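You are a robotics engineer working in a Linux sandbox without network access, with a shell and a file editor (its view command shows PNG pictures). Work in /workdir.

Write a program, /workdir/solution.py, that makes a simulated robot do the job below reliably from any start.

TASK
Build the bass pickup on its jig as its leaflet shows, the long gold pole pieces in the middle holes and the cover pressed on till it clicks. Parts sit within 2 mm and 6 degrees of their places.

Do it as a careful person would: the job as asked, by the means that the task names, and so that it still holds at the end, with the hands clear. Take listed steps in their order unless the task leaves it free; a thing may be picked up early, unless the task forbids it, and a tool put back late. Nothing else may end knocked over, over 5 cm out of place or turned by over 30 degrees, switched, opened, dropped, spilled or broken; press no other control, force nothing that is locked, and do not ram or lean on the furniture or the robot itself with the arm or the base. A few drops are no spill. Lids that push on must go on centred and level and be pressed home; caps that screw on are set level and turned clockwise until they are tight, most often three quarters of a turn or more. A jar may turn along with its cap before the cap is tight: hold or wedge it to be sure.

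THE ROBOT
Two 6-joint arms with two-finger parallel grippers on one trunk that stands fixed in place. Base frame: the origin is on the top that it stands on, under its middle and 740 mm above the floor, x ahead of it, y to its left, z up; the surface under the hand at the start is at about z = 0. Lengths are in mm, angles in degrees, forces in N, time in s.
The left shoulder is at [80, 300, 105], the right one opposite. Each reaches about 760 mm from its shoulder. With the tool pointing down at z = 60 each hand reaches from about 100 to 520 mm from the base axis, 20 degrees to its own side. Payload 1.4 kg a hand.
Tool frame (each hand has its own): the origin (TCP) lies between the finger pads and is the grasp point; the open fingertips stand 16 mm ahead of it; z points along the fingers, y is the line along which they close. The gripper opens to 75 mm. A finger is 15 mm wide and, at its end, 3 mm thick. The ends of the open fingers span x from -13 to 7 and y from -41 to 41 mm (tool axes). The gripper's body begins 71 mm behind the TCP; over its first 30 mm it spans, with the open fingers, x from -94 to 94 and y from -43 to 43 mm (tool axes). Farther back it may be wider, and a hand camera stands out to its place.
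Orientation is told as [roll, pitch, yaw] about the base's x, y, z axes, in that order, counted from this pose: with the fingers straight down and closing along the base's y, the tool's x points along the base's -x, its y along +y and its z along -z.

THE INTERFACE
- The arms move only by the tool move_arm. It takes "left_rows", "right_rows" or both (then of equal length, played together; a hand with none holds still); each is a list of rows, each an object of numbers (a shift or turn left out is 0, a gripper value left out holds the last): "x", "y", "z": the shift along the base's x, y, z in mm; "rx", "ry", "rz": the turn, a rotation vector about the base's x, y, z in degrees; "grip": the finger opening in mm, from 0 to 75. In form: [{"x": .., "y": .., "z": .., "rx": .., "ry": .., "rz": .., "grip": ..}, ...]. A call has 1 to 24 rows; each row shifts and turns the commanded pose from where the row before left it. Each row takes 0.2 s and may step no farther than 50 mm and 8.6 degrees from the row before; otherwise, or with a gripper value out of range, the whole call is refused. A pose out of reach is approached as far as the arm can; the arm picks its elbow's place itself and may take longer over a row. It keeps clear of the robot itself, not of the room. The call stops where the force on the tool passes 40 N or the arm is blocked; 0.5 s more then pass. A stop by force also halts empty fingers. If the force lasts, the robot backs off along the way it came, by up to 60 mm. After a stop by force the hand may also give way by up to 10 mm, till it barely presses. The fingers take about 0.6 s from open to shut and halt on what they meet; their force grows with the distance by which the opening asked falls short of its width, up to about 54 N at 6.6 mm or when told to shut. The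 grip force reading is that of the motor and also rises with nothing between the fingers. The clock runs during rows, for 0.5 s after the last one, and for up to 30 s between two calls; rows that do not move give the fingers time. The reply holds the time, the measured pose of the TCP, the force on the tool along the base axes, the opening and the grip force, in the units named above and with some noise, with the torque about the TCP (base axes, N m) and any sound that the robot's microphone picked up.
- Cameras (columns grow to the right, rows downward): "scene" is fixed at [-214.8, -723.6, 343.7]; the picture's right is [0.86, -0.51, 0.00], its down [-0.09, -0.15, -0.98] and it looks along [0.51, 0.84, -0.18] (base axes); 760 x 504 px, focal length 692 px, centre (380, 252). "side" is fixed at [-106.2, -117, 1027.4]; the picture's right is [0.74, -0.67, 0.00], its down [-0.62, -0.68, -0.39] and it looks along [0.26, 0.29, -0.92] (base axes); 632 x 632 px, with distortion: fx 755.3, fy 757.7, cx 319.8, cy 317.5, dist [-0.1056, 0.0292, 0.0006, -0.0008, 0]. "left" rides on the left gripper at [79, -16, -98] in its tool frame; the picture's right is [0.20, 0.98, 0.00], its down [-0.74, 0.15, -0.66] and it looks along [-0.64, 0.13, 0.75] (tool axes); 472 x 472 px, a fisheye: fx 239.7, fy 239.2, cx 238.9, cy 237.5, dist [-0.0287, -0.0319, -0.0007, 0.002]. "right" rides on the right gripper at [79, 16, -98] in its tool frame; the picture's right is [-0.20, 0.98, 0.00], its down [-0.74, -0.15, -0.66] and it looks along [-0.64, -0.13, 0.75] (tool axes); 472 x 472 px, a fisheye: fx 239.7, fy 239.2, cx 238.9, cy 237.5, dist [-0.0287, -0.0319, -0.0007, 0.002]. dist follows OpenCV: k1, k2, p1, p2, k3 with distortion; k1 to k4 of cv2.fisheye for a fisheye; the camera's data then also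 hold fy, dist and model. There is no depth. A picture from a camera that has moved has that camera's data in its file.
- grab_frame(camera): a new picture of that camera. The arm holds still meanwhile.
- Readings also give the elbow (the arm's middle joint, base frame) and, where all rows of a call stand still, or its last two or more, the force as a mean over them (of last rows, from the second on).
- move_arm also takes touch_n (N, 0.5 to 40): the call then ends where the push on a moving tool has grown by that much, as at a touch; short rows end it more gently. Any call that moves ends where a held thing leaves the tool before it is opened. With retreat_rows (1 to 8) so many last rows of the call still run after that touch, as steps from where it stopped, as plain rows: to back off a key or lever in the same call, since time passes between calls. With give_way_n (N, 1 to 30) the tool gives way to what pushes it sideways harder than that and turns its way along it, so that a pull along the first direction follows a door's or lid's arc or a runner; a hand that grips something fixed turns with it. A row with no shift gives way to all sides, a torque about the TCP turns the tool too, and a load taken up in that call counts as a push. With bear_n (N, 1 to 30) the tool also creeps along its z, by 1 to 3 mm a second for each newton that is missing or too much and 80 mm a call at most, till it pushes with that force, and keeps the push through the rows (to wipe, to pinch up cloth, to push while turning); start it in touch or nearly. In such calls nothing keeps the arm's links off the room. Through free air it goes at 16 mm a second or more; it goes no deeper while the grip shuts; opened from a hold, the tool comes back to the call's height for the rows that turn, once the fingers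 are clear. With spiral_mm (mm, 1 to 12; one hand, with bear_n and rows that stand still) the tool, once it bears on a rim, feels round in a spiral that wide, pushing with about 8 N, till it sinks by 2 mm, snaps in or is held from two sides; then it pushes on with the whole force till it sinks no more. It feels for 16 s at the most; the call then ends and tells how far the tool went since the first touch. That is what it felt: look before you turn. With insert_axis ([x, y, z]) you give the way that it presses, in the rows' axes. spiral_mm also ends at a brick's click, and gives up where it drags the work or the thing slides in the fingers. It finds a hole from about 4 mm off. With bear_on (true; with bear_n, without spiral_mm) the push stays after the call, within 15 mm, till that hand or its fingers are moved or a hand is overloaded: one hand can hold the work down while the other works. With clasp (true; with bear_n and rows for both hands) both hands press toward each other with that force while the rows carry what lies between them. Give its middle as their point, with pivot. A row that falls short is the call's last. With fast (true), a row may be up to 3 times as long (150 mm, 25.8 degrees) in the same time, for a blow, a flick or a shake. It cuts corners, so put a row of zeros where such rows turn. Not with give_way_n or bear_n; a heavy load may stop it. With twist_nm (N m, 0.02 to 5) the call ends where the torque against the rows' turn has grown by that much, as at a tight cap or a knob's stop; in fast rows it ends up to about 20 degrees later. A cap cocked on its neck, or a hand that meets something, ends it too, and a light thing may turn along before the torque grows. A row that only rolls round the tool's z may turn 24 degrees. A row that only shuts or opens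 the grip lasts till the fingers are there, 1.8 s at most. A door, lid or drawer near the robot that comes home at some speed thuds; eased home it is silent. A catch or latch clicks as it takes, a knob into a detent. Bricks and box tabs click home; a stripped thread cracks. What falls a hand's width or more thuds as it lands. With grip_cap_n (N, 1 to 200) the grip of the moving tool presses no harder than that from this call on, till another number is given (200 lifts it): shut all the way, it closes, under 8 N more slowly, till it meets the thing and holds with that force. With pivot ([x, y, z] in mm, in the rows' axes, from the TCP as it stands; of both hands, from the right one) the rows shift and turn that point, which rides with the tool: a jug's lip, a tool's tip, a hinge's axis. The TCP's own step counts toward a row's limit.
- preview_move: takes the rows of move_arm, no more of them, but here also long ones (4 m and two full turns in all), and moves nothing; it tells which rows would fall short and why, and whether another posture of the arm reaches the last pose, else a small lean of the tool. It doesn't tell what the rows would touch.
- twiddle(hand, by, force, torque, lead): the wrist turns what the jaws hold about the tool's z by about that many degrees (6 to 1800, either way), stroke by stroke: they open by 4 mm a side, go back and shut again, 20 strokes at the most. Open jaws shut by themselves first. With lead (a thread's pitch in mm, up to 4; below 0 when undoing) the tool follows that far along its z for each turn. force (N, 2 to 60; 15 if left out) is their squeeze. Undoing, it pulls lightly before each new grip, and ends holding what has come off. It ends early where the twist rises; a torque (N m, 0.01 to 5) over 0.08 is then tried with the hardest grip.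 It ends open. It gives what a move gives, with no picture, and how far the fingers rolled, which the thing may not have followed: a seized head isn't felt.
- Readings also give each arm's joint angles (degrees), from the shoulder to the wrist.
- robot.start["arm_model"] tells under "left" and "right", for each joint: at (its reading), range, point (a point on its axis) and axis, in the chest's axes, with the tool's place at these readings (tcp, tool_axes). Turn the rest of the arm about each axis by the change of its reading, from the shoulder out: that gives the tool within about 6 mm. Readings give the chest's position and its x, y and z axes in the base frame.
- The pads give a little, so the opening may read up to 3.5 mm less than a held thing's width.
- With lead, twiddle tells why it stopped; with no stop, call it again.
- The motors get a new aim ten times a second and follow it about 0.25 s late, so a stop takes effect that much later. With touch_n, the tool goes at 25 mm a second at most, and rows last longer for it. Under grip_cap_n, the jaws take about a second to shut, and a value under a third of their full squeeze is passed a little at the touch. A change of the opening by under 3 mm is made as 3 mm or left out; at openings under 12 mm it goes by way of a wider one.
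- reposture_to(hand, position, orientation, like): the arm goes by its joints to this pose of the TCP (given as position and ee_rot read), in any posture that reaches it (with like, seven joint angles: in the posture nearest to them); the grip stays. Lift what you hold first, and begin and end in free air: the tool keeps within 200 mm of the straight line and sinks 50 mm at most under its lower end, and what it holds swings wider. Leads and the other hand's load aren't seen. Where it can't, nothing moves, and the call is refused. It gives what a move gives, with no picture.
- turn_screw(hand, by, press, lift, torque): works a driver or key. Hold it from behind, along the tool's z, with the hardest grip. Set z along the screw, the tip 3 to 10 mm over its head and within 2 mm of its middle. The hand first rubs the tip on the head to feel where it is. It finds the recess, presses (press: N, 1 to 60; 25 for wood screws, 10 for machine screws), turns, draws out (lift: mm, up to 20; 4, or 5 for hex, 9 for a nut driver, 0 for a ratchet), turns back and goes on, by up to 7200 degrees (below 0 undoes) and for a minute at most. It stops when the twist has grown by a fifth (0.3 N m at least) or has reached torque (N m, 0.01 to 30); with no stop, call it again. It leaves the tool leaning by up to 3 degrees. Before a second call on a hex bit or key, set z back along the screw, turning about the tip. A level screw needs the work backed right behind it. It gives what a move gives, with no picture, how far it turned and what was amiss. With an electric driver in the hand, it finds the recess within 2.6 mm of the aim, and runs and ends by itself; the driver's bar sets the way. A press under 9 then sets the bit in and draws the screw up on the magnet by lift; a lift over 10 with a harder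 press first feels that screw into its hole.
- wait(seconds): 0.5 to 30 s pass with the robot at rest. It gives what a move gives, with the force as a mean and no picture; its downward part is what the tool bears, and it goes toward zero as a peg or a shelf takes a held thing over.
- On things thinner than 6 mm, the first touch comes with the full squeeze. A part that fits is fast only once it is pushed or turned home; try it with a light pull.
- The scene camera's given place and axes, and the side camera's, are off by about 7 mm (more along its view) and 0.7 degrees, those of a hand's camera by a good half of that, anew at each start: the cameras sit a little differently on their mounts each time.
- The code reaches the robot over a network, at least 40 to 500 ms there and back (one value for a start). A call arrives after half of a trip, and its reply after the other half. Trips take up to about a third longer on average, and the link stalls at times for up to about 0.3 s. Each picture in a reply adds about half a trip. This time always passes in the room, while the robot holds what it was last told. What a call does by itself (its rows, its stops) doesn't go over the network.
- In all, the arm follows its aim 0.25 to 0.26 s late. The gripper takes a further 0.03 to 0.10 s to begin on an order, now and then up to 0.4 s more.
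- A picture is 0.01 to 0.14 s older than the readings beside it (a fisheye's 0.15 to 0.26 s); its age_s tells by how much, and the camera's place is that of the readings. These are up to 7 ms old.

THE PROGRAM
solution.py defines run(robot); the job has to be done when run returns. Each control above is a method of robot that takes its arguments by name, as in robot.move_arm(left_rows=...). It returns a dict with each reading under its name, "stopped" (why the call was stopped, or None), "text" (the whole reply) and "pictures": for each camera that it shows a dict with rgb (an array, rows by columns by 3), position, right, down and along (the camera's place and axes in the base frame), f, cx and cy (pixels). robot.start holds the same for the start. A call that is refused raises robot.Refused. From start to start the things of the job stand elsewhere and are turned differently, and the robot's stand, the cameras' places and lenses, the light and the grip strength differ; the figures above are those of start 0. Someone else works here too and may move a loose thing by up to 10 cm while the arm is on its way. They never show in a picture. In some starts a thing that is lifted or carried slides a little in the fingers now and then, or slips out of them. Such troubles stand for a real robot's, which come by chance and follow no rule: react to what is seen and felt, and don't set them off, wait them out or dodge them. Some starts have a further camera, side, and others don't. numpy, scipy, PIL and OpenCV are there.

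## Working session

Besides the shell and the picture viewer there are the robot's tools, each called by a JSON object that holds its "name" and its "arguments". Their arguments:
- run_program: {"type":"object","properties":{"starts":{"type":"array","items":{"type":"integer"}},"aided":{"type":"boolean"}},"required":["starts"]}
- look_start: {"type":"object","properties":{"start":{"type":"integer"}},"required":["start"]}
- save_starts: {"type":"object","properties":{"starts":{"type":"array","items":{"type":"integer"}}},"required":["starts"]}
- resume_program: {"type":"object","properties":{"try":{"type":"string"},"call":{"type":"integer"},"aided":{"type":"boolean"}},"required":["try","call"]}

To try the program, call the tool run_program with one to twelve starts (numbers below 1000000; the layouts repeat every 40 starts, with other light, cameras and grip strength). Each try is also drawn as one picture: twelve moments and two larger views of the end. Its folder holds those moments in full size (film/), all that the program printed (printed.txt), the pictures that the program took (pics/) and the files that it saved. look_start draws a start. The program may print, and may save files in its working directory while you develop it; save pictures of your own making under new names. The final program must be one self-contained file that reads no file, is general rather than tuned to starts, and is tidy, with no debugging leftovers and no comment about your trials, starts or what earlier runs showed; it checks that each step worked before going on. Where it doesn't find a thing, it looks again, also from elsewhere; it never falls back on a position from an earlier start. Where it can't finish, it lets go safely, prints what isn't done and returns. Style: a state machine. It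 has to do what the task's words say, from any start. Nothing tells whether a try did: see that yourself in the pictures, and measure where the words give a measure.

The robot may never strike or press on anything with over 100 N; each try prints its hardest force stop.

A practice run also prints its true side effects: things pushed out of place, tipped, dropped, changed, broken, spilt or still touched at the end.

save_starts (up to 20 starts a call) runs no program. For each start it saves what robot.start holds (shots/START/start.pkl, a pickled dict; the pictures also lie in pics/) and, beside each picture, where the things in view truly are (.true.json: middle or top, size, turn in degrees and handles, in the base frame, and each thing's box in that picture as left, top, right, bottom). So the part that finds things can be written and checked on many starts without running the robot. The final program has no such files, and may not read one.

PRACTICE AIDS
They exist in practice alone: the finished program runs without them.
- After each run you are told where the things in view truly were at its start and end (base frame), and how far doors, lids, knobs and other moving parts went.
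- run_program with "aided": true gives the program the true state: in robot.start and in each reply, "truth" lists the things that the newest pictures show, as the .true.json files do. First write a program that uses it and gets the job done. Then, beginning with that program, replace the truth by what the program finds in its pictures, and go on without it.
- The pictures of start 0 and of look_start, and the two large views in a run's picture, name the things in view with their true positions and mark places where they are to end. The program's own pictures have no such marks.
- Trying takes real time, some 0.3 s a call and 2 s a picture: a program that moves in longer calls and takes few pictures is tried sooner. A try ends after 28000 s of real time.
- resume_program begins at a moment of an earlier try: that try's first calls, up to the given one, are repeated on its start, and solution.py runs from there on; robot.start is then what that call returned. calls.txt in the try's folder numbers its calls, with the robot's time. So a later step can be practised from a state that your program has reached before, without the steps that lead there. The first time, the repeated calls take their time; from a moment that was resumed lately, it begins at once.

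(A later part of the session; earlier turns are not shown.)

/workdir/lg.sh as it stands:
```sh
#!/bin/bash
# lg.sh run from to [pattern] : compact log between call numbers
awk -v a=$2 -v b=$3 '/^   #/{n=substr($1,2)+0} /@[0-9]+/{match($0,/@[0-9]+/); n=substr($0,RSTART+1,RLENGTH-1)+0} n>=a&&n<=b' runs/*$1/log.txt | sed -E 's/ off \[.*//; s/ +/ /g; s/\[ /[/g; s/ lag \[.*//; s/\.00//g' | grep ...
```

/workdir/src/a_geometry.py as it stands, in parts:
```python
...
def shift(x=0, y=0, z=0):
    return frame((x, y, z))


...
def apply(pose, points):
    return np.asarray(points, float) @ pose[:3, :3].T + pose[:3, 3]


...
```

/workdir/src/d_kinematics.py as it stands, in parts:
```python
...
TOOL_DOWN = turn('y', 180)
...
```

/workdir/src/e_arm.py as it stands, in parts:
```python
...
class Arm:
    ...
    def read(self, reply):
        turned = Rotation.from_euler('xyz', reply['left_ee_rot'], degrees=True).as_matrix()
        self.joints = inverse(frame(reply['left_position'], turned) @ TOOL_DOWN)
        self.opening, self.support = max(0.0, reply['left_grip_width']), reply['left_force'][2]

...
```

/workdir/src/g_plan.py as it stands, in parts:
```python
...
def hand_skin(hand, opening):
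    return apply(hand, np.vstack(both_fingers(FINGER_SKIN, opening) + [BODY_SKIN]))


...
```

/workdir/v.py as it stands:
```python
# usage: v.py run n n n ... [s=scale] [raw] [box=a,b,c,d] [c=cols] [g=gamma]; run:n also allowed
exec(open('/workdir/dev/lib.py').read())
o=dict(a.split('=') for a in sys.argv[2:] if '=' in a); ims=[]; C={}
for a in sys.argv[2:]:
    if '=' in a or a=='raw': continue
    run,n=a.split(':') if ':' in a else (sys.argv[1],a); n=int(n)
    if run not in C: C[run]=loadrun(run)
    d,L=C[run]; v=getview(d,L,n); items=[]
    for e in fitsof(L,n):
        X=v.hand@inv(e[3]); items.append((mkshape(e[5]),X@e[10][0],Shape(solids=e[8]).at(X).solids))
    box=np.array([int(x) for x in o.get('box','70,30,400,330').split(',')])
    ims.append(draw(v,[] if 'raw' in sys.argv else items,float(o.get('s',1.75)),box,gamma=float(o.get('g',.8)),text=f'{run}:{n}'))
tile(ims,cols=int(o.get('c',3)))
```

{"name": "run_program", "arguments": {"starts": [59,66,72,73,76,77,78,64,74,71,40,97]}}

```text
start 59: the program ran to its end; ended at 634 s after 352 calls; force stops 0; side effects: none; picture: runs/026_start59/film.png
truly, at the start (base frame, mm): brass baseplate middle [417.0, 342.0, 16.0], turned -85.0 degrees; black coil middle [434.0, 427.0, 8.0], turned 93.0 degrees; cream coil middle [349.0, 366.0, 8.0], turned 142.0 degrees; short silver pole piece middle [281.0, 25.0, 16.0], turned -63.0 degrees; long gold pole piece middle [333.0, 99.0, 17.0], turned -63.0 degrees; long gold pole piece middle [226.0, 45.0, 17.0], turned -63.0 degrees; short silver pole piece middle [316.0, 43.0, 16.0], turned -63.0 degrees; short silver pole piece middle [297.0, 81.0, 16.0], turned -63.0 degrees; long gold pole piece middle [245.0, 7.0, 17.0], turned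 -63.0 degrees; long gold pole piece middle [352.0, 61.0, 17.0], turned -63.0 degrees; short silver pole piece middle [262.0, 63.0, 16.0], turned -63.0 degrees; blue pickup cover middle [417.0, 208.0, 9.0], turned -83.0 degrees; cream pickup ring middle [385.0, -192.0, 18.0], turned -90.0 degrees; preamp battery middle [275.0, -225.0, 9.0], turned 0.0 degrees; ribbed parts board middle [430.0, -150.0, 7.0], turned -90.0 degrees; white pickguard middle [481.0, -148.0, 16.0], turned -90.0 degrees
truly, at the end (base frame, mm): brass baseplate middle [260.0, 210.0, 35.0], turned 90.0 degrees; black coil middle [248.0, 210.0, 39.0], turned -90.0 degrees; cream coil middle [272.0, 210.0, 39.0], turned 90.0 degrees; short silver pole piece middle [272.0, 239.0, 40.0], turned -14.0 degrees; long gold pole piece middle [247.0, 201.0, 42.0], turned 0.0 degrees; long gold pole piece middle [272.0, 200.0, 42.0], turned -14.0 degrees; short silver pole piece middle [248.0, 239.0, 40.0], turned -15.0 degrees; short silver pole piece middle [247.0, 182.0, 40.0], turned -31.0 degrees; long gold pole piece middle [272.0, 219.0, 42.0], turned -14.0 degrees; long gold pole piece middle [248.0, 220.0, 42.0], turned 15.0 degrees; short silver pole piece middle [272.0, 182.0, 40.0], turned -13.0 degrees; blue pickup cover middle [260.0, 210.0, 40.0], turned -90.0 degrees; cream pickup ring middle [385.0, -192.0, 18.0], turned -90.0 degrees; preamp battery middle [275.0, -225.0, 9.0], turned 0.0 degrees; ribbed parts board middle [430.0, -150.0, 7.0], turned -90.0 degrees; white pickguard middle [481.0, -148.0, 16.0], turned -90.0 degrees
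built 12 calls 352 sim 634 real 688 click 1 ['10:old pole did not go in']

start 66: the program ran to its end; ended at 633 s after 327 calls; force stops 0; side effects: none; picture: runs/026_start66/film.png
truly, at the start (base frame, mm): brass baseplate middle [349.0, 340.0, 7.0], turned -3.0 degrees; black coil middle [444.0, 224.0, 8.0], turned -91.0 degrees; cream coil middle [332.0, 272.0, 8.0], turned -66.0 degrees; short silver pole piece middle [274.0, -47.0, 16.0], turned -82.0 degrees; long gold pole piece middle [347.0, 6.0, 17.0], turned -82.0 degrees; long gold pole piece middle [228.0, -11.0, 17.0], turned -82.0 degrees; short silver pole piece middle [314.0, -41.0, 16.0], turned -82.0 degrees; short silver pole piece middle [307.0, 0.0, 16.0], turned -82.0 degrees; long gold pole piece middle [234.0, -53.0, 17.0], turned -82.0 degrees; long gold pole piece middle [353.0, -35.0, 17.0], turned -82.0 degrees; short silver pole piece middle [268.0, -6.0, 16.0], turned -82.0 degrees; blue pickup cover middle [400.0, 89.0, 9.0], turned -90.0 degrees; cream pickup ring middle [385.0, -292.0, 18.0], turned -90.0 degrees; ribbed parts board middle [430.0, -250.0, 7.0], turned -90.0 degrees; cream pickup ring middle [385.0, -208.0, 18.0], turned -90.0 degrees; white pickguard middle [481.0, -248.0, 16.0], turned -90.0 degrees
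truly, at the end (base frame, mm): brass baseplate middle [260.0, 110.0, 35.0], turned -90.0 degrees; black coil middle [248.0, 110.0, 39.0], turned -90.0 degrees; cream coil middle [272.0, 111.0, 39.0], turned -90.0 degrees; short silver pole piece middle [272.0, 139.0, 40.0], turned -30.0 degrees; long gold pole piece middle [248.0, 101.0, 42.0], turned 31.0 degrees; long gold pole piece middle [272.0, 101.0, 42.0], turned -30.0 degrees; short silver pole piece middle [248.0, 139.0, 40.0], turned -31.0 degrees; short silver pole piece middle [248.0, 82.0, 40.0], turned -120.0 degrees; long gold pole piece middle [272.0, 120.0, 42.0], turned -14.0 degrees; long gold pole piece middle [248.0, 120.0, 42.0], turned -14.0 degrees; short silver pole piece middle [272.0, 82.0, 40.0], turned -30.0 degrees; blue pickup cover middle [260.0, 110.0, 40.0], turned -89.0 degrees; cream pickup ring middle [385.0, -292.0, 18.0], turned -90.0 degrees; ribbed parts board middle [430.0, -250.0, 7.0], turned -90.0 degrees; cream pickup ring middle [385.0, -208.0, 18.0], turned -90.0 degrees; white pickguard middle [481.0, -248.0, 16.0], turned -90.0 degrees
built 12 calls 327 sim 633 real 689 click 1 []

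start 72: the program ran to its end; ended at 643 s after 354 calls; force stops 0; side effects: none; picture: runs/026_start72/film.png
truly, at the start (base frame, mm): brass baseplate middle [365.0, 67.0, 26.0], turned -154.0 degrees; black coil middle [379.0, 293.0, 8.0], turned 54.0 degrees; cream coil middle [400.0, 169.0, 8.0], turned -1.0 degrees; short silver pole piece middle [256.0, -88.0, 16.0], turned -89.0 degrees; long gold pole piece middle [335.0, -45.0, 17.0], turned -89.0 degrees; long gold pole piece middle [215.0, -47.0, 17.0], turned -89.0 degrees; short silver pole piece middle [296.0, -88.0, 16.0], turned -89.0 degrees; short silver pole piece middle [295.0, -46.0, 16.0], turned -89.0 degrees; long gold pole piece middle [216.0, -89.0, 17.0], turned -89.0 degrees; long gold pole piece middle [336.0, -87.0, 17.0], turned -89.0 degrees; short silver pole piece middle [255.0, -46.0, 16.0], turned -89.0 degrees; blue pickup cover middle [367.0, 49.0, 9.0], turned -78.0 degrees; cream pickup ring middle [385.0, -292.0, 18.0], turned -90.0 degrees; ribbed parts board middle [430.0, -250.0, 7.0], turned -90.0 degrees; cream pickup ring middle [385.0, -208.0, 18.0], turned -90.0 degrees; white pickguard middle [481.0, -248.0, 16.0], turned -90.0 degrees
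truly, at the end (base frame, mm): brass baseplate middle [260.0, 110.0, 35.0], turned 90.0 degrees; black coil middle [247.0, 110.0, 39.0], turned -90.0 degrees; cream coil middle [271.0, 110.0, 39.0], turned -90.0 degrees; short silver pole piece middle [271.0, 138.0, 40.0], turned -34.0 degrees; long gold pole piece middle [247.0, 101.0, 42.0], turned -120.0 degrees; long gold pole piece middle [271.0, 100.0, 42.0], turned -104.0 degrees; short silver pole piece middle [247.0, 139.0, 40.0], turned -32.0 degrees; short silver pole piece middle [247.0, 82.0, 40.0], turned -122.0 degrees; long gold pole piece middle [271.0, 119.0, 42.0], turned -15.0 degrees; long gold pole piece middle [247.0, 120.0, 42.0], turned -122.0 degrees; short silver pole piece middle [271.0, 81.0, 40.0], turned -121.0 degrees; blue pickup cover middle [260.0, 110.0, 40.0], turned -90.0 degrees; cream pickup ring middle [385.0, -292.0, 18.0], turned -90.0 degrees; ribbed parts board middle [430.0, -250.0, 7.0], turned -90.0 degrees; cream pickup ring middle [385.0, -208.0, 18.0], turned -90.0 degrees; white pickguard middle [481.0, -248.0, 16.0], turned -90.0 degrees
built 12 calls 354 sim 643 real 709 click 1 ['2:k coil did not go down', '6:ver pole did not go in']

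start 73: the program ran to its end; ended at 632 s after 358 calls; force stops 0; side effects: none; picture: runs/026_start73/film.png
truly, at the start (base frame, mm): brass baseplate middle [280.0, 326.0, 18.0], turned -67.0 degrees; black coil middle [297.0, 259.0, 8.0], turned -102.0 degrees; cream coil middle [406.0, 300.0, 8.0], turned -71.0 degrees; short silver pole piece middle [220.0, -85.0, 16.0], turned -111.0 degrees; long gold pole piece middle [310.0, -75.0, 17.0], turned -111.0 degrees; long gold pole piece middle [198.0, -31.0, 17.0], turned -111.0 degrees; short silver pole piece middle [258.0, -99.0, 16.0], turned -111.0 degrees; short silver pole piece middle [273.0, -60.0, 16.0], turned -111.0 degrees; long gold pole piece middle [183.0, -70.0, 17.0], turned -111.0 degrees; long gold pole piece middle [295.0, -114.0, 17.0], turned -111.0 degrees; short silver pole piece middle [236.0, -46.0, 16.0], turned -111.0 degrees; blue pickup cover middle [374.0, 157.0, 9.0], turned -92.0 degrees; cream pickup ring middle [385.0, -292.0, 18.0], turned -90.0 degrees; ribbed parts board middle [430.0, -250.0, 7.0], turned -90.0 degrees; cream pickup ring middle [385.0, -208.0, 18.0], turned -90.0 degrees; white pickguard middle [481.0, -248.0, 16.0], turned -90.0 degrees
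truly, at the end (base frame, mm): brass baseplate middle [260.0, 110.0, 35.0], turned -90.0 degrees; black coil middle [248.0, 111.0, 39.0], turned 90.0 degrees; cream coil middle [272.0, 111.0, 39.0], turned -90.0 degrees; short silver pole piece middle [248.0, 82.0, 40.0], turned -134.0 degrees; long gold pole piece middle [272.0, 120.0, 42.0], turned -59.0 degrees; long gold pole piece middle [248.0, 120.0, 42.0], turned -45.0 degrees; short silver pole piece middle [272.0, 82.0, 40.0], turned -44.0 degrees; short silver pole piece middle [272.0, 139.0, 40.0], turned -57.0 degrees; long gold pole piece middle [248.0, 101.0, 42.0], turned -45.0 degrees; long gold pole piece middle [272.0, 101.0, 42.0], turned -58.0 degrees; short silver pole piece middle [248.0, 139.0, 40.0], turned -45.0 degrees; blue pickup cover middle [260.0, 110.0, 40.0], turned -90.0 degrees; cream pickup ring middle [385.0, -292.0, 18.0], turned -90.0 degrees; ribbed parts board middle [430.0, -250.0, 7.0], turned -90.0 degrees; cream pickup ring middle [385.0, -208.0, 18.0], turned -90.0 degrees; white pickguard middle [481.0, -248.0, 16.0], turned -90.0 degrees
built 12 calls 358 sim 632 real 715 click 1 ['5:ver pole did not go in']

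start 76: the program ran to its end; ended at 560 s after 347 calls; force stops 0; side effects: none; picture: runs/026_start76/film.png
truly, at the start (base frame, mm): brass baseplate middle [176.0, 403.0, 19.0], turned 74.0 degrees; black coil middle [430.0, 370.0, 8.0], turned -86.0 degrees; cream coil middle [316.0, 506.0, 8.0], turned -65.0 degrees; short silver pole piece middle [157.0, 140.0, 16.0], turned -98.0 degrees; long gold pole piece middle [242.0, 171.0, 17.0], turned -98.0 degrees; long gold pole piece middle [123.0, 187.0, 17.0], turned -98.0 degrees; short silver pole piece middle [197.0, 135.0, 16.0], turned -98.0 degrees; short silver pole piece middle [202.0, 177.0, 16.0], turned -98.0 degrees; long gold pole piece middle [118.0, 146.0, 17.0], turned -98.0 degrees; long gold pole piece middle [236.0, 130.0, 17.0], turned -98.0 degrees; short silver pole piece middle [163.0, 182.0, 16.0], turned -98.0 degrees; blue pickup cover middle [393.0, 224.0, 9.0], turned -76.0 degrees; bass pickup leaflet middle [575.0, 326.0, 133.0], turned -85.0 degrees; cream pickup ring middle [385.0, -92.0, 18.0], turned -90.0 degrees; preamp battery middle [275.0, -125.0, 9.0], turned 0.0 degrees; guitar body leaflet middle [643.0, -375.0, 183.0], turned -90.0 degrees
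truly, at the end (base frame, mm): brass baseplate middle [260.0, 310.0, 35.0], turned 90.0 degrees; black coil middle [248.0, 309.0, 39.0], turned -90.0 degrees; cream coil middle [272.0, 309.0, 39.0], turned -90.0 degrees; short silver pole piece middle [248.0, 281.0, 40.0], turned -45.0 degrees; long gold pole piece middle [272.0, 319.0, 42.0], turned -58.0 degrees; long gold pole piece middle [248.0, 319.0, 42.0], turned -91.0 degrees; short silver pole piece middle [272.0, 281.0, 40.0], turned -44.0 degrees; short silver pole piece middle [272.0, 338.0, 40.0], turned -60.0 degrees; long gold pole piece middle [248.0, 300.0, 42.0], turned -42.0 degrees; long gold pole piece middle [272.0, 299.0, 42.0], turned -59.0 degrees; short silver pole piece middle [248.0, 338.0, 40.0], turned -76.0 degrees; blue pickup cover middle [260.0, 310.0, 40.0], turned 90.0 degrees; cream pickup ring middle [385.0, -92.0, 18.0], turned -90.0 degrees; baseplate rest middle [132.0, 405.0, 8.0], turned -59.0 degrees; pole piece holder middle [180.0, 156.0, 6.0], turned -98.0 degrees; preamp battery middle [275.0, -125.0, 9.0], turned 0.0 degrees
built 12 calls 347 sim 560 real 650 click 1 []

start 77: the program ran to its end; ended at 713 s after 393 calls; force stops 0; side effects: none; picture: runs/026_start77/film.png
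truly, at the start (base frame, mm): brass baseplate middle [312.0, 350.0, 7.0], turned 82.0 degrees; black coil middle [104.0, 90.0, 8.0], turned 155.0 degrees; cream coil middle [194.0, 149.0, 8.0], turned 98.0 degrees; short silver pole piece middle [202.0, -73.0, 16.0], turned -76.0 degrees; long gold pole piece middle [270.0, -13.0, 17.0], turned -76.0 degrees; long gold pole piece middle [153.0, -42.0, 17.0], turned -76.0 degrees; short silver pole piece middle [241.0, -64.0, 16.0], turned -76.0 degrees; short silver pole piece middle [231.0, -23.0, 16.0], turned -76.0 degrees; long gold pole piece middle [164.0, -83.0, 17.0], turned -76.0 degrees; long gold pole piece middle [280.0, -54.0, 17.0], turned -76.0 degrees; short silver pole piece middle [192.0, -33.0, 16.0], turned -76.0 degrees; blue pickup cover middle [378.0, 94.0, 9.0], turned 123.0 degrees; cream pickup ring middle [385.0, -292.0, 18.0], turned -90.0 degrees; ribbed parts board middle [430.0, -250.0, 7.0], turned -90.0 degrees; cream pickup ring middle [385.0, -208.0, 18.0], turned -90.0 degrees; white pickguard middle [481.0, -248.0, 16.0], turned -90.0 degrees
truly, at the end (base frame, mm): brass baseplate middle [260.0, 110.0, 35.0], turned -90.0 degrees; black coil middle [248.0, 110.0, 39.0], turned 90.0 degrees; cream coil middle [272.0, 110.0, 39.0], turned 90.0 degrees; short silver pole piece middle [272.0, 138.0, 40.0], turned -15.0 degrees; long gold pole piece middle [248.0, 100.0, 42.0], turned -105.0 degrees; long gold pole piece middle [272.0, 100.0, 42.0], turned 0.0 degrees; short silver pole piece middle [248.0, 138.0, 40.0], turned -14.0 degrees; short silver pole piece middle [248.0, 81.0, 40.0], turned -105.0 degrees; long gold pole piece middle [272.0, 119.0, 42.0], turned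 0.0 degrees; long gold pole piece middle [248.0, 120.0, 42.0], turned -14.0 degrees; short silver pole piece middle [272.0, 81.0, 40.0], turned -104.0 degrees; blue pickup cover middle [260.0, 110.0, 40.0], turned 90.0 degrees; cream pickup ring middle [385.0, -292.0, 18.0], turned -90.0 degrees; ribbed parts board middle [430.0, -250.0, 7.0], turned -90.0 degrees; cream pickup ring middle [385.0, -208.0, 18.0], turned -90.0 degrees; white pickguard middle [481.0, -248.0, 16.0], turned -90.0 degrees
built 12 calls 393 sim 713 real 800 click 1 ['0: now the measured one)', '4:ver pole did not go in', '7:old pole did not go in']

start 78: the program ran to its end; ended at 622 s after 334 calls; force stops 0; side effects: none; picture: runs/026_start78/film.png
truly, at the start (base frame, mm): brass baseplate middle [274.0, 270.0, 22.0], turned 27.0 degrees; black coil middle [255.0, 282.0, 8.0], turned -88.0 degrees; cream coil middle [328.0, 319.0, 8.0], turned 150.0 degrees; short silver pole piece middle [181.0, -55.0, 16.0], turned -90.0 degrees; long gold pole piece middle [261.0, -13.0, 17.0], turned -90.0 degrees; long gold pole piece middle [141.0, -13.0, 17.0], turned -90.0 degrees; short silver pole piece middle [221.0, -55.0, 16.0], turned -90.0 degrees; short silver pole piece middle [221.0, -13.0, 16.0], turned -90.0 degrees; long gold pole piece middle [141.0, -55.0, 17.0], turned -90.0 degrees; long gold pole piece middle [261.0, -55.0, 17.0], turned -90.0 degrees; short silver pole piece middle [181.0, -13.0, 16.0], turned -90.0 degrees; blue pickup cover middle [410.0, 74.0, 9.0], turned -94.0 degrees; cream pickup ring middle [385.0, -292.0, 18.0], turned -90.0 degrees; ribbed parts board middle [430.0, -250.0, 7.0], turned -90.0 degrees; cream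 pickup ring middle [385.0, -208.0, 18.0], turned -90.0 degrees; white pickguard middle [481.0, -248.0, 16.0], turned -90.0 degrees
truly, at the end (base frame, mm): brass baseplate middle [260.0, 110.0, 35.0], turned -90.0 degrees; black coil middle [248.0, 110.0, 39.0], turned -90.0 degrees; cream coil middle [272.0, 110.0, 39.0], turned 90.0 degrees; short silver pole piece middle [273.0, 138.0, 40.0], turned -12.0 degrees; long gold pole piece middle [248.0, 101.0, 42.0], turned -120.0 degrees; long gold pole piece middle [272.0, 100.0, 42.0], turned -13.0 degrees; short silver pole piece middle [248.0, 139.0, 40.0], turned -33.0 degrees; short silver pole piece middle [248.0, 82.0, 40.0], turned -121.0 degrees; long gold pole piece middle [272.0, 119.0, 42.0], turned -13.0 degrees; long gold pole piece middle [248.0, 120.0, 42.0], turned -30.0 degrees; short silver pole piece middle [272.0, 81.0, 40.0], turned -104.0 degrees; blue pickup cover middle [261.0, 110.0, 40.0], turned -90.0 degrees; cream pickup ring middle [385.0, -292.0, 18.0], turned -90.0 degrees; ribbed parts board middle [430.0, -250.0, 7.0], turned -90.0 degrees; cream pickup ring middle [385.0, -208.0, 18.0], turned -90.0 degrees; white pickguard middle [481.0, -248.0, 16.0], turned -90.0 degrees
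built 12 calls 334 sim 622 real 688 click 1 ['2: not get over its seat', '6:ver pole did not go in']

start 64: the program ran to its end; ended at 729 s after 420 calls; force stops 0; side effects: none; picture: runs/026_start64/film.png
truly, at the start (base frame, mm): brass baseplate middle [158.0, 132.0, 15.0], turned 111.0 degrees; black coil middle [371.0, 332.0, 8.0], turned -129.0 degrees; cream coil middle [150.0, 206.0, 8.0], turned -154.0 degrees; short silver pole piece middle [349.0, -66.0, 16.0], turned -115.0 degrees; long gold pole piece middle [439.0, -62.0, 17.0], turned -115.0 degrees; long gold pole piece middle [331.0, -10.0, 17.0], turned -115.0 degrees; short silver pole piece middle [385.0, -83.0, 16.0], turned -115.0 degrees; short silver pole piece middle [403.0, -45.0, 16.0], turned -115.0 degrees; long gold pole piece middle [313.0, -48.0, 17.0], turned -115.0 degrees; long gold pole piece middle [421.0, -100.0, 17.0], turned -115.0 degrees; short silver pole piece middle [367.0, -28.0, 16.0], turned -115.0 degrees; blue pickup cover middle [386.0, 97.0, 9.0], turned -100.0 degrees; cream pickup ring middle [385.0, -292.0, 18.0], turned -90.0 degrees; ribbed parts board middle [430.0, -250.0, 7.0], turned -90.0 degrees; cream pickup ring middle [385.0, -208.0, 18.0], turned -90.0 degrees; white pickguard middle [481.0, -248.0, 16.0], turned -90.0 degrees
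truly, at the end (base frame, mm): brass baseplate middle [260.0, 110.0, 35.0], turned 90.0 degrees; black coil middle [248.0, 110.0, 39.0], turned 90.0 degrees; cream coil middle [271.0, 110.0, 39.0], turned 90.0 degrees; short silver pole piece middle [248.0, 82.0, 40.0], turned -150.0 degrees; long gold pole piece middle [271.0, 120.0, 42.0], turned -150.0 degrees; long gold pole piece middle [248.0, 120.0, 42.0], turned -150.0 degrees; short silver pole piece middle [271.0, 81.0, 40.0], turned -147.0 degrees; short silver pole piece middle [271.0, 138.0, 40.0], turned -56.0 degrees; long gold pole piece middle [248.0, 101.0, 42.0], turned -90.0 degrees; long gold pole piece middle [271.0, 101.0, 42.0], turned -149.0 degrees; short silver pole piece middle [248.0, 139.0, 40.0], turned -149.0 degrees; blue pickup cover middle [260.0, 110.0, 40.0], turned -90.0 degrees; cream pickup ring middle [385.0, -292.0, 18.0], turned -90.0 degrees; ribbed parts board middle [430.0, -250.0, 7.0], turned -90.0 degrees; cream pickup ring middle [385.0, -208.0, 18.0], turned -90.0 degrees; white pickguard middle [481.0, -248.0, 16.0], turned -90.0 degrees
built 12 calls 420 sim 729 real 856 click 1 ['3:ver pole did not go in', '5:ver pole did not go in', '5:ver pole did not go in', '7:old pole did not go in', '9:old pole did not go in']

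start 74: the program ran to its end; ended at 578 s after 332 calls; force stops 0; side effects: none; picture: runs/026_start74/film.png
truly, at the start (base frame, mm): brass baseplate middle [87.0, 124.0, 23.0], turned 154.0 degrees; black coil middle [353.0, 241.0, 8.0], turned 33.0 degrees; cream coil middle [94.0, 146.0, 8.0], turned -120.0 degrees; short silver pole piece middle [200.0, -90.0, 16.0], turned -78.0 degrees; long gold pole piece middle [269.0, -32.0, 17.0], turned -78.0 degrees; long gold pole piece middle [152.0, -58.0, 17.0], turned -78.0 degrees; short silver pole piece middle [239.0, -82.0, 16.0], turned -78.0 degrees; short silver pole piece middle [230.0, -41.0, 16.0], turned -78.0 degrees; long gold pole piece middle [161.0, -99.0, 17.0], turned -78.0 degrees; long gold pole piece middle [278.0, -73.0, 17.0], turned -78.0 degrees; short silver pole piece middle [191.0, -49.0, 16.0], turned -78.0 degrees; blue pickup cover middle [401.0, 68.0, 9.0], turned -86.0 degrees; cream pickup ring middle [385.0, -292.0, 18.0], turned -90.0 degrees; ribbed parts board middle [430.0, -250.0, 7.0], turned -90.0 degrees; cream pickup ring middle [385.0, -208.0, 18.0], turned -90.0 degrees; white pickguard middle [481.0, -248.0, 16.0], turned -90.0 degrees
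truly, at the end (base frame, mm): brass baseplate middle [260.0, 110.0, 35.0], turned 90.0 degrees; black coil middle [247.0, 110.0, 39.0], turned -90.0 degrees; cream coil middle [272.0, 110.0, 39.0], turned -90.0 degrees; short silver pole piece middle [272.0, 138.0, 40.0], turned -13.0 degrees; long gold pole piece middle [248.0, 100.0, 42.0], turned -14.0 degrees; long gold pole piece middle [272.0, 100.0, 42.0], turned 1.0 degrees; short silver pole piece middle [248.0, 138.0, 40.0], turned -11.0 degrees; short silver pole piece middle [247.0, 81.0, 40.0], turned -104.0 degrees; long gold pole piece middle [272.0, 119.0, 42.0], turned 0.0 degrees; long gold pole piece middle [248.0, 119.0, 42.0], turned -14.0 degrees; short silver pole piece middle [272.0, 81.0, 40.0], turned -14.0 degrees; blue pickup cover middle [260.0, 110.0, 40.0], turned -90.0 degrees; cream pickup ring middle [385.0, -292.0, 18.0], turned -90.0 degrees; ribbed parts board middle [430.0, -250.0, 7.0], turned -90.0 degrees; cream pickup ring middle [385.0, -208.0, 18.0], turned -90.0 degrees; white pickguard middle [481.0, -248.0, 16.0], turned -90.0 degrees
built 12 calls 332 sim 578 real 634 click 1 ['2:et over the black coil']

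start 71: the program ran to its end; ended at 739 s after 377 calls; force stops 0; side effects: none; picture: runs/026_start71/film.png
truly, at the start (base frame, mm): brass baseplate middle [368.0, 147.0, 17.0], turned 111.0 degrees; black coil middle [154.0, 173.0, 8.0], turned -113.0 degrees; cream coil middle [370.0, 258.0, 8.0], turned 20.0 degrees; short silver pole piece middle [274.0, -98.0, 16.0], turned -109.0 degrees; long gold pole piece middle [363.0, -84.0, 17.0], turned -109.0 degrees; long gold pole piece middle [250.0, -45.0, 17.0], turned -109.0 degrees; short silver pole piece middle [312.0, -111.0, 16.0], turned -109.0 degrees; short silver pole piece middle [326.0, -71.0, 16.0], turned -109.0 degrees; long gold pole piece middle [236.0, -85.0, 17.0], turned -109.0 degrees; long gold pole piece middle [350.0, -123.0, 17.0], turned -109.0 degrees; short silver pole piece middle [288.0, -58.0, 16.0], turned -109.0 degrees; blue pickup cover middle [401.0, 51.0, 9.0], turned -85.0 degrees; cream pickup ring middle [385.0, -292.0, 18.0], turned -90.0 degrees; ribbed parts board middle [430.0, -250.0, 7.0], turned -90.0 degrees; cream pickup ring middle [385.0, -208.0, 18.0], turned -90.0 degrees; white pickguard middle [481.0, -248.0, 16.0], turned -90.0 degrees
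truly, at the end (base frame, mm): brass baseplate middle [260.0, 110.0, 35.0], turned 90.0 degrees; black coil middle [248.0, 110.0, 39.0], turned -90.0 degrees; cream coil middle [273.0, 109.0, 39.0], turned -90.0 degrees; short silver pole piece middle [248.0, 81.0, 40.0], turned -134.0 degrees; long gold pole piece middle [273.0, 118.0, 42.0], turned -56.0 degrees; long gold pole piece middle [248.0, 119.0, 42.0], turned -44.0 degrees; short silver pole piece middle [272.0, 81.0, 40.0], turned -135.0 degrees; short silver pole piece middle [273.0, 138.0, 40.0], turned -58.0 degrees; long gold pole piece middle [248.0, 100.0, 42.0], turned -135.0 degrees; long gold pole piece middle [272.0, 100.0, 42.0], turned -39.0 degrees; short silver pole piece middle [248.0, 138.0, 40.0], turned -58.0 degrees; blue pickup cover middle [260.0, 110.0, 40.0], turned -90.0 degrees; cream pickup ring middle [385.0, -292.0, 18.0], turned -90.0 degrees; ribbed parts board middle [430.0, -250.0, 7.0], turned -90.0 degrees; cream pickup ring middle [385.0, -208.0, 18.0], turned -90.0 degrees; white pickguard middle [481.0, -248.0, 16.0], turned -90.0 degrees
built 12 calls 377 sim 738 real 801 click 1 ['4:ver pole did not go in', '5:ver pole did not go in', '7:old pole did not go in', '8:s missed the gold pole']

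start 40: the simulator could not run this start; take another

start 97: the program ran to its end; ended at 548 s after 320 calls; force stops 0; side effects: none; picture: runs/026_start97/film.png
truly, at the start (base frame, mm): brass baseplate middle [158.0, 106.0, 19.0], turned 164.0 degrees; black coil middle [155.0, 301.0, 8.0], turned 81.0 degrees; cream coil middle [168.0, 151.0, 8.0], turned 115.0 degrees; short silver pole piece middle [289.0, -82.0, 16.0], turned -84.0 degrees; long gold pole piece middle [364.0, -32.0, 17.0], turned -84.0 degrees; long gold pole piece middle [245.0, -45.0, 17.0], turned -84.0 degrees; short silver pole piece middle [329.0, -78.0, 16.0], turned -84.0 degrees; short silver pole piece middle [324.0, -36.0, 16.0], turned -84.0 degrees; long gold pole piece middle [250.0, -87.0, 17.0], turned -84.0 degrees; long gold pole piece middle [369.0, -74.0, 17.0], turned -84.0 degrees; short silver pole piece middle [285.0, -41.0, 16.0], turned -84.0 degrees; blue pickup cover middle [349.0, 179.0, 9.0], turned -81.0 degrees; cream pickup ring middle [385.0, -292.0, 18.0], turned -90.0 degrees; ribbed parts board middle [430.0, -250.0, 7.0], turned -90.0 degrees; cream pickup ring middle [385.0, -208.0, 18.0], turned -90.0 degrees; white pickguard middle [481.0, -248.0, 16.0], turned -90.0 degrees
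truly, at the end (base frame, mm): brass baseplate middle [260.0, 110.0, 35.0], turned -90.0 degrees; black coil middle [248.0, 110.0, 39.0], turned -90.0 degrees; cream coil middle [272.0, 110.0, 39.0], turned 90.0 degrees; short silver pole piece middle [272.0, 139.0, 40.0], turned -13.0 degrees; long gold pole piece middle [248.0, 101.0, 42.0], turned -104.0 degrees; long gold pole piece middle [272.0, 101.0, 42.0], turned -104.0 degrees; short silver pole piece middle [248.0, 138.0, 40.0], turned -33.0 degrees; short silver pole piece middle [248.0, 81.0, 40.0], turned -121.0 degrees; long gold pole piece middle [272.0, 120.0, 42.0], turned -15.0 degrees; long gold pole piece middle [248.0, 119.0, 42.0], turned -103.0 degrees; short silver pole piece middle [272.0, 82.0, 40.0], turned -120.0 degrees; blue pickup cover middle [260.0, 110.0, 40.0], turned -90.0 degrees; cream pickup ring middle [385.0, -292.0, 18.0], turned -90.0 degrees; ribbed parts board middle [430.0, -250.0, 7.0], turned -90.0 degrees; cream pickup ring middle [385.0, -208.0, 18.0], turned -90.0 degrees; white pickguard middle [481.0, -248.0, 16.0], turned -90.0 degrees
built 12 calls 320 sim 548 real 624 click 1 []
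```

```bash
cd /workdir && grep -B16 -A6 'RETRY 8 the fingers missed' runs/026_start71/log.txt | sed -E 's/ +/ /g; s/ off \[.*//' | cut -c1-160; echo; grep -B22 'RETRY 2 ' runs/026_start78/log.txt | sed -E 's/ +/ /g; s/ off \[.*//' | cut -c1-160; echo;  ./lg.sh 026_start72 0 999 'STATE|RETRY|error' | awk '/STATE insert 2/{p=1} /STATE search 3/{p=0} p'
```

```text
 >check error [ 0.00 -0.00 0.00 0.00 -0.00 0.00]
STATE approach 8
 #253 t496 move n2 [272.4, 109.6, 94.6] F [1.1, 0.4, -4.2] g 22.8 0.0 
 >plan after 1 ('cost 3.4', False, array([ 0.00, 0.00, 16.00]), array([ 0.00, -20.00, 0.00]))
 #255 t502 move n24 [342.8, -141.3, 68.3] F [-1.0, 4.2, 0.5] g 22.8 0.0 
 #256 t503 move n3 [342.9, -141.5, 64.9] F [2.3, -3.1, 3.6] g 22.8 0.1 
 arrive q [ 59.00 49.00 47.00 60.00 96.00 6.00] miss [-0.29 0.51 0.64 -0.31 -0.43 -0.21]
 fit@257 sight_source d [-1.05 1.76 1.03 0.28 -0.06 -0.86] sup 0.95 col 0.99 seen 0.63
 >approach error [-1.86 -3.39 0.86 0.34 -2.10 0.76]
 #258 t509 move n21 [341.3, -144.7, 65.2] F [2.2, -2.6, 3.5] g 22.8 0.2 
 arrive q [ 59.00 47.00 52.00 56.00 96.00 5.00] miss [-0.04 -0.13 0.22 -0.02 -0.10 -0.01]
 fit@259 sight_source d [-0.09 0.30 -0.02 0.12 -0.04 0.01] sup 0.93 col 0.97 seen 0.63
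 >approach error [-0.82 -0.28 0.29 0.04 -0.11 -0.02]
STATE take 8
 #260 t511 move n7 [342.4, -147.2, 56.4] F [0.8, -0.5, 3.4] g 22.8 0.1 
 #261 t513 move n2 [343.0, -148.0, 58.7] F [-0.3, 4.6, 2.8] g 0.0 41.7 
RETRY 8 the fingers missed the gold pole
STATE recover 8
 #262 t514 move n2 [342.8, -148.2, 57.8] F [0.4, 1.7, 2.5] g 22.0 0.1 
 #263 t517 move n12 [343.6, -149.1, 149.0] F [-4.9, 12.3, -5.8] g 22.0 0.1 
STATE search 8
STATE inspect 8
 #264 t522 move n22 [298.6, -117.9, 118.0] F [1.1, 0.2, 2.7] g 74.9 0.1 

 >plan after 1 ('cost 5.0', False, array([ 0.00, 0.00, 10.00]), array([ 0.00, -0.00, 0.00]))
 #70 t151 move n23 [254.6, 277.0, 54.1] F [1.4, 1.9, 3.9] g 35.5 0.1 
 arrive q [ 21.00 -14.00 133.00 59.00 92.00 -68.00] miss [-0.02 0.02 -0.19 0.47 0.02 0.07]
 fit@71 sight_source d [ 0.48 -1.11 1.09 -0.27 -0.34 -0.31] sup 0.85 col 1.00 seen 1.00
 >approach error [-0.35 2.56 12.13 0.43 0.38 0.39]
 #72 t154 move n9 [257.3, 276.5, 41.3] F [0.6, 1.6, 4.0] g 35.5 0.1 
 arrive q [ 21.00 -12.00 135.00 56.00 92.00 -69.00] miss [ 0.08 -0.03 0.19 -0.29 0.06 0.08]
 fit@73 sight_source d [-0.13 0.22 -0.24 0.03 -0.07 0.16] sup 0.75 col 1.00 seen 1.00
 >approach error [-0.01 -0.29 -0.46 0.17 0.06 -0.16]
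STATE take 2
 #74 t157 move n7 [257.5, 276.0, 28.0] F [-0.1, 2.7, 3.6] g 35.5 0.1 
 #75 t158 move n2 [257.7, 276.3, 27.8] F [0.3, 0.4, 4.7] g 21.8 50.0 
 fit@76 sight_source d [ 0.32 -0.54 -0.21 -0.04 0.07 0.02] sup 0.64 col 1.00 seen 0.80
 #77 t160 move n6 [257.1, 276.6, 40.6] F [0.3, 1.0, -4.9] g 21.8 49.8 
STATE align 2
 #78 t162 move n6 [256.7, 275.9, 96.7] F [-0.2, 1.0, -4.1] g 21.8 49.6 
 fit@79 sight_held d [ 0.01 0.02 -0.04 -0.03 0.03 0.04] sup 0.69 col 1.00 seen 0.80
 fit@79 sight_held d [ 0.06 -0.27 -0.11 -0.14 -0.01 0.24] sup 0.69 col 1.00 seen 0.80
 #80 t167 move n17 [247.9, 103.0, 80.5] F [1.5, 0.7, 3.3] g 21.8 49.9 
 arrive q [ 54.00 7.00 108.00 64.00 92.00 -38.00] miss [ 0.02 0.08 0.16 0.00 0.18 0.07]
 fit@81 sight_held d [-0.04 0.03 0.08 0.18 -0.15 -0.04] sup 0.41 col 1.00 seen 0.80
 fit@81 sight_held d [ 0.74 0.03 -1.79 -1.13 -2.21 0.04] sup 0.41 col 1.00 seen 0.79
RETRY 2 the black coil did not get over its seat

STATE insert 2
 >insert error [-0.31 -0.29 6.94 -0.31 0.08 6.52]
STATE release 2
STATE check 2
 >check error [-0.70 -0.06 1.73 -0.70 0.38 1.02]
RETRY 2 the black coil did not go down
STATE press 2
STATE check 2
 >check error [-0.10 -0.09 0.68 -0.10 0.37 0.59]
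```

View /workdir/runs/026_start71/film.png

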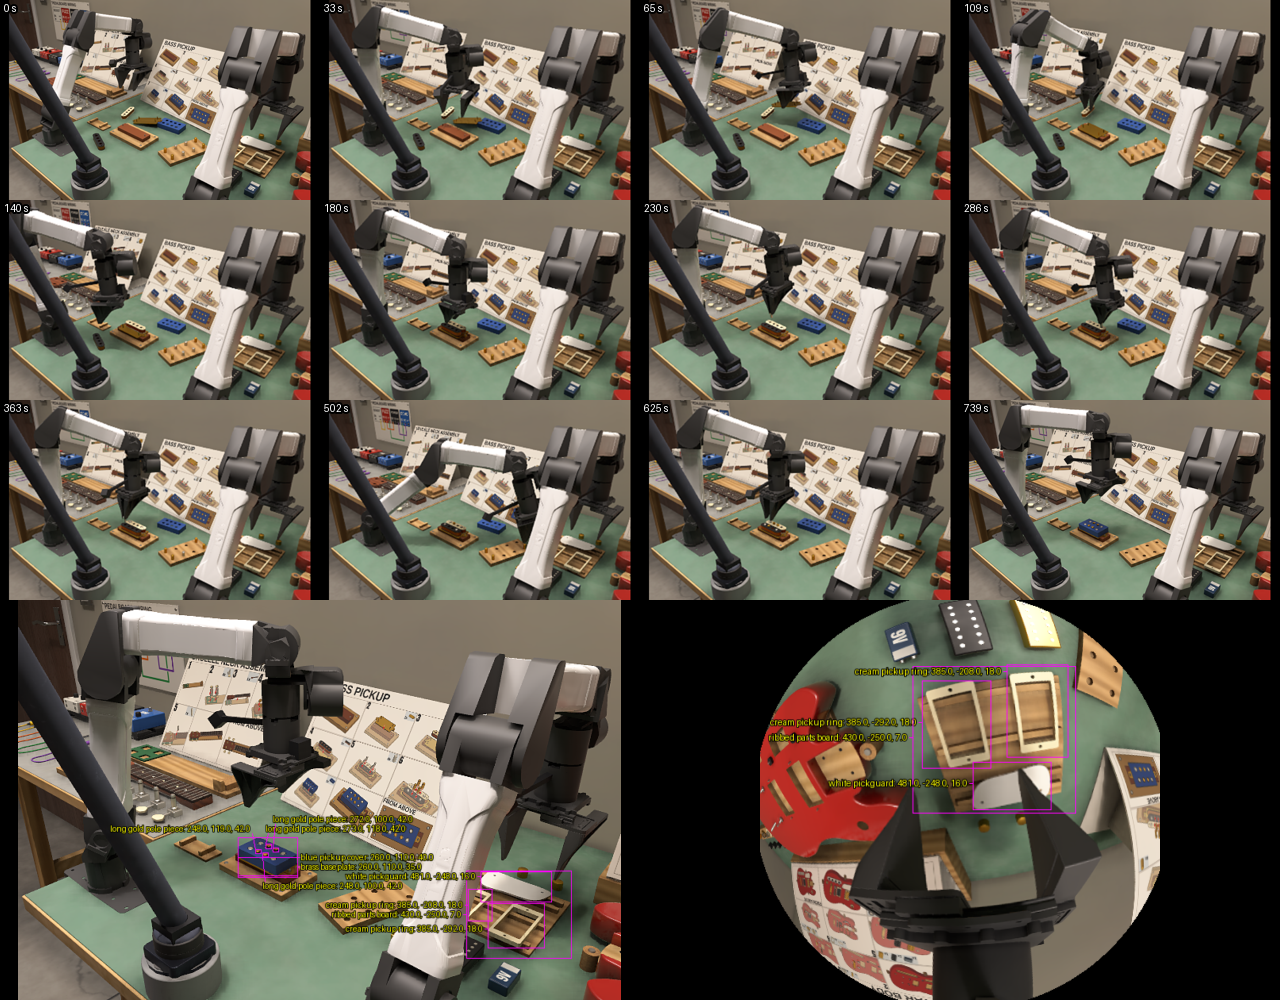

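```bash
cd /workdir && ./lg.sh 026_start71 263 285 | cut -c1-150; grep -c 'out of reach' runs/026_*/log.txt runs/023_*/log.txt | grep -v ':0' | tr '\n' ' '; python - <<'E'
import pickle,numpy as np
for s in range(0,40,2):
    st=pickle.load(open(f'/workdir/shots/{s}/start.pkl','rb')); print(s,st['right_position'],st['left_position'],end=' | ')
E
ls runs/026_start71/film; python v.py 026_start71 257 259 s=1.6 box=0,0,472,472 c=2
```

```text
 #263 t517 move n12 [343.6, -149.1, 149.0] F [-4.9, 12.3, -5.8] g 22.0 0.1 
STATE search 8
STATE inspect 8
 #264 t522 move n22 [298.6, -117.9, 118.0] F [1.1, 0.2, 2.7] g 74.9 0.1 
 arrive q [61 52 31 85 93 -3] miss [0.10 1.97 -4.53 0.68 0.01 -0.25]
 detect@265 rack [278.48 -100.57 -0.21 0.68 0.54 159.65] sup 0.80 col 0.96 seen 1 d201
 detect@265 cover [379.70 38.46 -1.31 -0.46 0.54 94.45] sup 0.98 col 1 seen 0.77 d253
STATE approach 8
 #266 t525 move n2 [297.9, -116.2, 106.3] F [1.9, -1.7, 1.2] g 22.4 0.0 
 >plan after 1 ('cost 3.4', False, array([0, 0, 16]), array([0, -20, 0]))
 #268 t530 move n20 [340.0, -137.1, 72.5] F [-2.3, 6.4, 0.3] g 22.4 0.0 
 arrive q [58 48 48 59 90 -9] miss [-0.04 -0.10 0.66 1.50 0.19 0.39]
 fit@269 sight_source d [0.38 0.92 -0.55 -0.05 0.04 0.28] sup 0.82 col 1 seen 0.78
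 >approach error [-5.30 -0.21 10.85 -0.08 -2.74 0.23]
 #270 t536 move n20 [345.1, -145.8, 67.4] F [2.6, -0.8, 3.2] g 22.4 0.1 
 arrive q [58 47 53 55 90 -9] miss [-0.14 0.09 -0.67 0.20 -0.24 -0.43]
 fit@271 sight_source d [0.28 0.43 0.36 -0.11 -0.22 0] sup 0.92 col 1 seen 0.65
 >approach error [2.16 -1.56 1.84 -0.07 0.64 -0.34]
 #272 t541 move n21 [341.8, -144.8, 67.9] F [-0.7, 2.4, 2.7] g 22.4 0.2 
 arrive q [58 47 52 55 90 -9] miss [0.15 -0.50 0.19 0.18 0.23 0.23]
 fit@273 sight_source d [0.27 -0.20 -0.11 0.01 0.01 -0.10] sup 0.91 col 1 seen 0.68
 >approach error [0.47 0.77 3.28 0.23 0.10 0.19]
 #274 t547 move n21 [342.7, -145.4, 64.5] F [1.3, -1.3, 3.6] g 22.4 0.1 
 arrive q [58 47 53 55 90 -9] miss [-0.05 0.23 -0.43 0.33 -0.27 -0.05]
 fit@275 sight_source d [-0.28 0.18 -0.13 -0.01 -0.01 0.04] sup 0.90 col 1 seen 0.68
 >approach error [-0.11 0.38 0.15 -0.28 -0.09 -0.03]
STATE take 8
 #276 t549 move n7 [342.1, -145.5, 47.2] F [1.6, -2.0, 3.2] g 22.4 0.1 
 #277 t551 move n2 [342.5, -145.2, 47.0] F [1.2, 1.5, 2.6] g 8.0 53.8 
 fit@278 sight_source d [0.40 0.10 0.11 -0.09 0.07 -0] sup 0.91 col 1 seen 0.55
 #279 t554 move n8 [342.8, -145.7, 64.3] F [-0.1, 1.9, -5.1] g 8.0 53.9 
STATE align 8
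 #280 t555 move n5 [344.3, -146.8, 145.2] F [-5.1, 10.3, -4.0] g 8.0 54.2 
 #281 t561 move n23 [269.7, 82.9, 100.4] F [1.2, 1.1, 3.9] g 8.0 54.0 
 arrive q [50 -3 115 51 108 45] miss [0.54 -0.04 -1.02 0.91 0.83 0.19]
 fit@282 sight_held d [-0.02 -0 0.14 -0 0.09 0] sup 0.77 col 1 seen 0.42
 fit@282 sight_jig d [-1.36 -2.82 -1.13 -0.21 1 0.46] sup 0.70 col 1 seen 1
 fit@282 sight_jig d [0.05 0.09 -0 -0 -0 0.03] sup 1 col 1 seen 0.53
 >align error [3.32 -1.35 14.43 3.32 -1.35 14.43 1.07]
 #283 t564 move n11 [266.9, 84.2, 85.9] F [1.2, 1.4, 3.5] g 8.0 54.0 
 arrive q [51 -2 116 50 108 46] miss [0.05 0.28 -0.37 0.57 0.26 0.41]
 fit@284 sight_held d [-0.03 -0.01 0.03 0 0.08 -0] sup 0.81 col 1 seen 0.42
 fit@284 sight_jig d [0.49 -1.25 -0.35 0.19 0.67 0.32] sup 0.63 col 1 seen 0.98
 fit@284 sight_jig d [0.04 0.14 -0 -0 -0 0.07] sup 0.98 col 1 seen 0.43
 >align error [0.04 0.58 0.27 0.04 0.58 0.27 0.48]
STATE insert 8
 #285 t568 move n8 [265.6, 84.1, 72.3] F [1.0, 0.4, 4.3] g 8.0 54.4 
0 [400.1, -292.4, 123.6] [307.2, 292.8, 120.2] | 2 [400.9, -292.5, 122.7] [398.8, 292.1, 105.1] | 4 [399.7, -293.4, 122.8] [398.9, 291.9, 115.7] | 6 [400.2, -292.7, 121.8] [399.3, 292.3, 114.3] | 8 [400.0, -292.7, 122.2] [399.5, 292.2, 115.5] | 10 [400.0, -292.4, 123.3] [399.0, 292.6, 115.8] | 12 [398.5, -293.2, 123.1] [398.7, 292.7, 115.6] | 14 [399.0, -292.7, 122.1] [398.3, 291.8, 115.4] | 16 [399.9, -292.3, 121.9] [400.1, 292.9, 114.7] | 18 [400.0, -292.9, 122.1] [397.0, 292.3, 122.2] | 20 [401.1, -293.8, 122.7] [400.1, 292.6, 116.0] | 22 [399.3, -292.6, 122.4] [400.3, 291.7, 115.2] | 24 [399.0, -292.4, 122.5] [399.5, 292.3, 116.0] | 26 [400.0, -292.5, 122.5] [400.0, 292.1, 115.4] | 28 [398.2, -293.3, 124.3] [399.6, 291.3, 118.8] | 30 [399.3, -292.5, 122.7] [400.1, 292.9, 115.8] | 32 [400.4, -293.7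, 123.1] [398.2, 292.1, 115.4] | 34 [400.9, -292.3, 122.8] [399.4, 291.9, 115.6] | 36 [399.2, -291.9, 122.4] [399.6, 292.4, 114.9] | 38 [399.5, -292.1, 121.9] [399.6, 292.4, 115.0] | 00_0s.png
01_33s.png
02_65s.png
03_109s.png
04_140s.png
05_180s.png
06_230s.png
07_286s.png
08_363s.png
09_502s.png
10_625s.png
11_739s.png
```

View /workdir/pics/a.png

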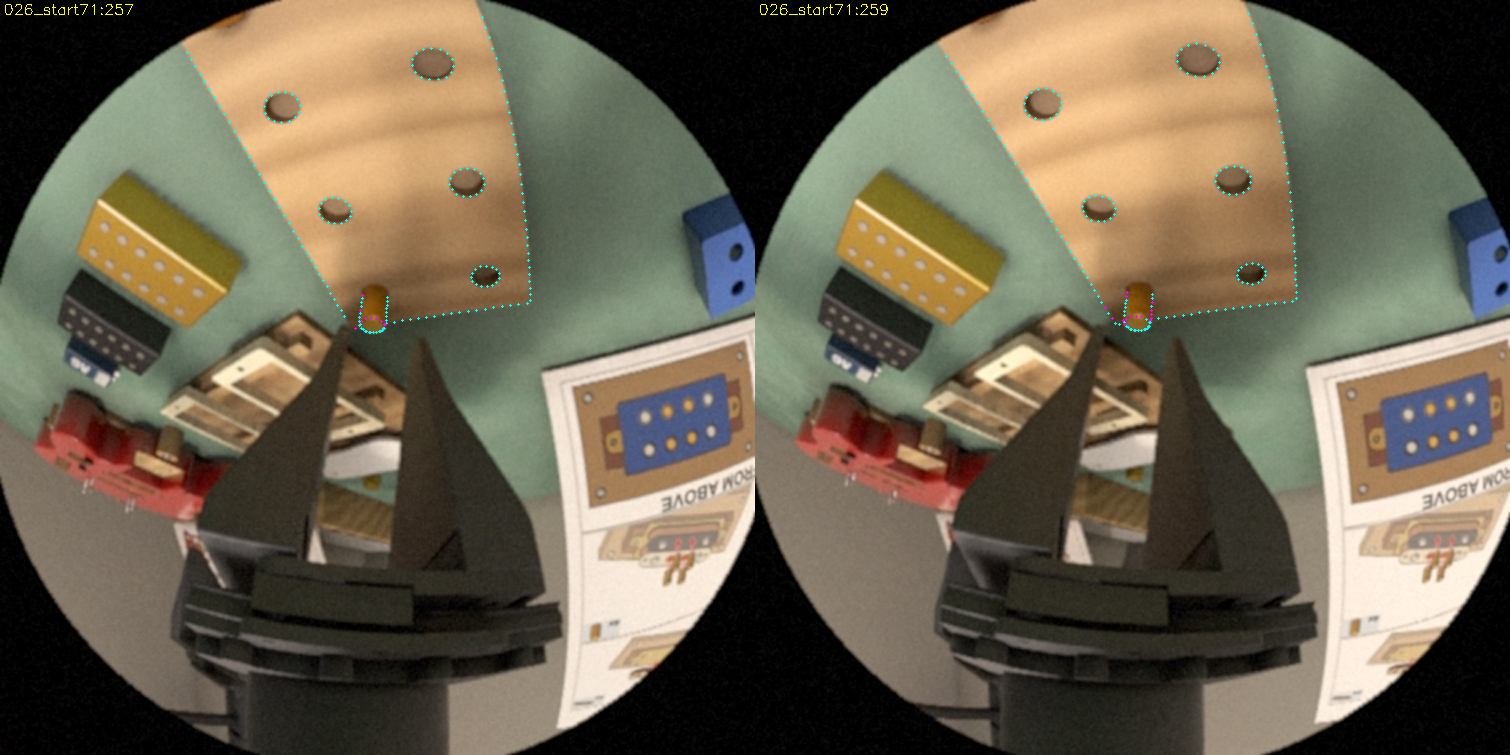

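```bash
cd /workdir && cat > dev/t45.py <<'E'
exec(open('/workdir/dev/lib.py').read())
from scipy.spatial import cKDTree
R=shift(400,-292,115)@TOOL_DOWN
def dense(P):
    return np.vstack([P]+[a+(P-a)*t for a in P[::2] for t in (.33,.66)])
body=np.array([(x,y,z) for x in range(-94,20,12) for y in range(-66,67,12) for z in (-71,-100,-130,-170,-220)],float)
rs=np.vstack([apply(R,body),hand_skin(R,75)]); T=cKDTree(rs)
for d in sorted(glob.glob('/workdir/runs/02[36]_*')):
    try: L=pickle.load(open(d+'/log.pkl','rb'))
    except Exception: continue
    print(d[-10:],int(min(T.query(np.vstack([apply(e[3],body),hand_skin(e[3],e[5])]))[0].min() for e in L if e[0]=='view')),end='; ')
E
python dev/t45.py; ls shots/5/pics; grep -l leaflet dev/*.py; python - <<'E'
import json
for t in json.load(open('/workdir/shots/5/pics/000_scene.true.json'))['things']:
    if 'leaflet' in t['name']: print(t)
E
```

```text
023_start1 68; 23_start12 93; 23_start13 235; 23_start15 113; 23_start16 112; 23_start18 77; 23_start20 86; 23_start23 234; 23_start25 61; 23_start27 89; 23_start31 62; 23_start35 93; 26_start59 158; 26_start64 46; 26_start66 95; 26_start71 49; 26_start72 70; 26_start73 65; 26_start74 93; 26_start76 264; 26_start77 101; 26_start78 107; 26_start97 71; 000_left.json
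000_left.png
000_left.true.json
000_right.json
000_right.png
000_right.true.json
000_scene.json
000_scene.png
000_scene.true.json
000_side.json
000_side.png
000_side.true.json
dev/last_solution.py
```

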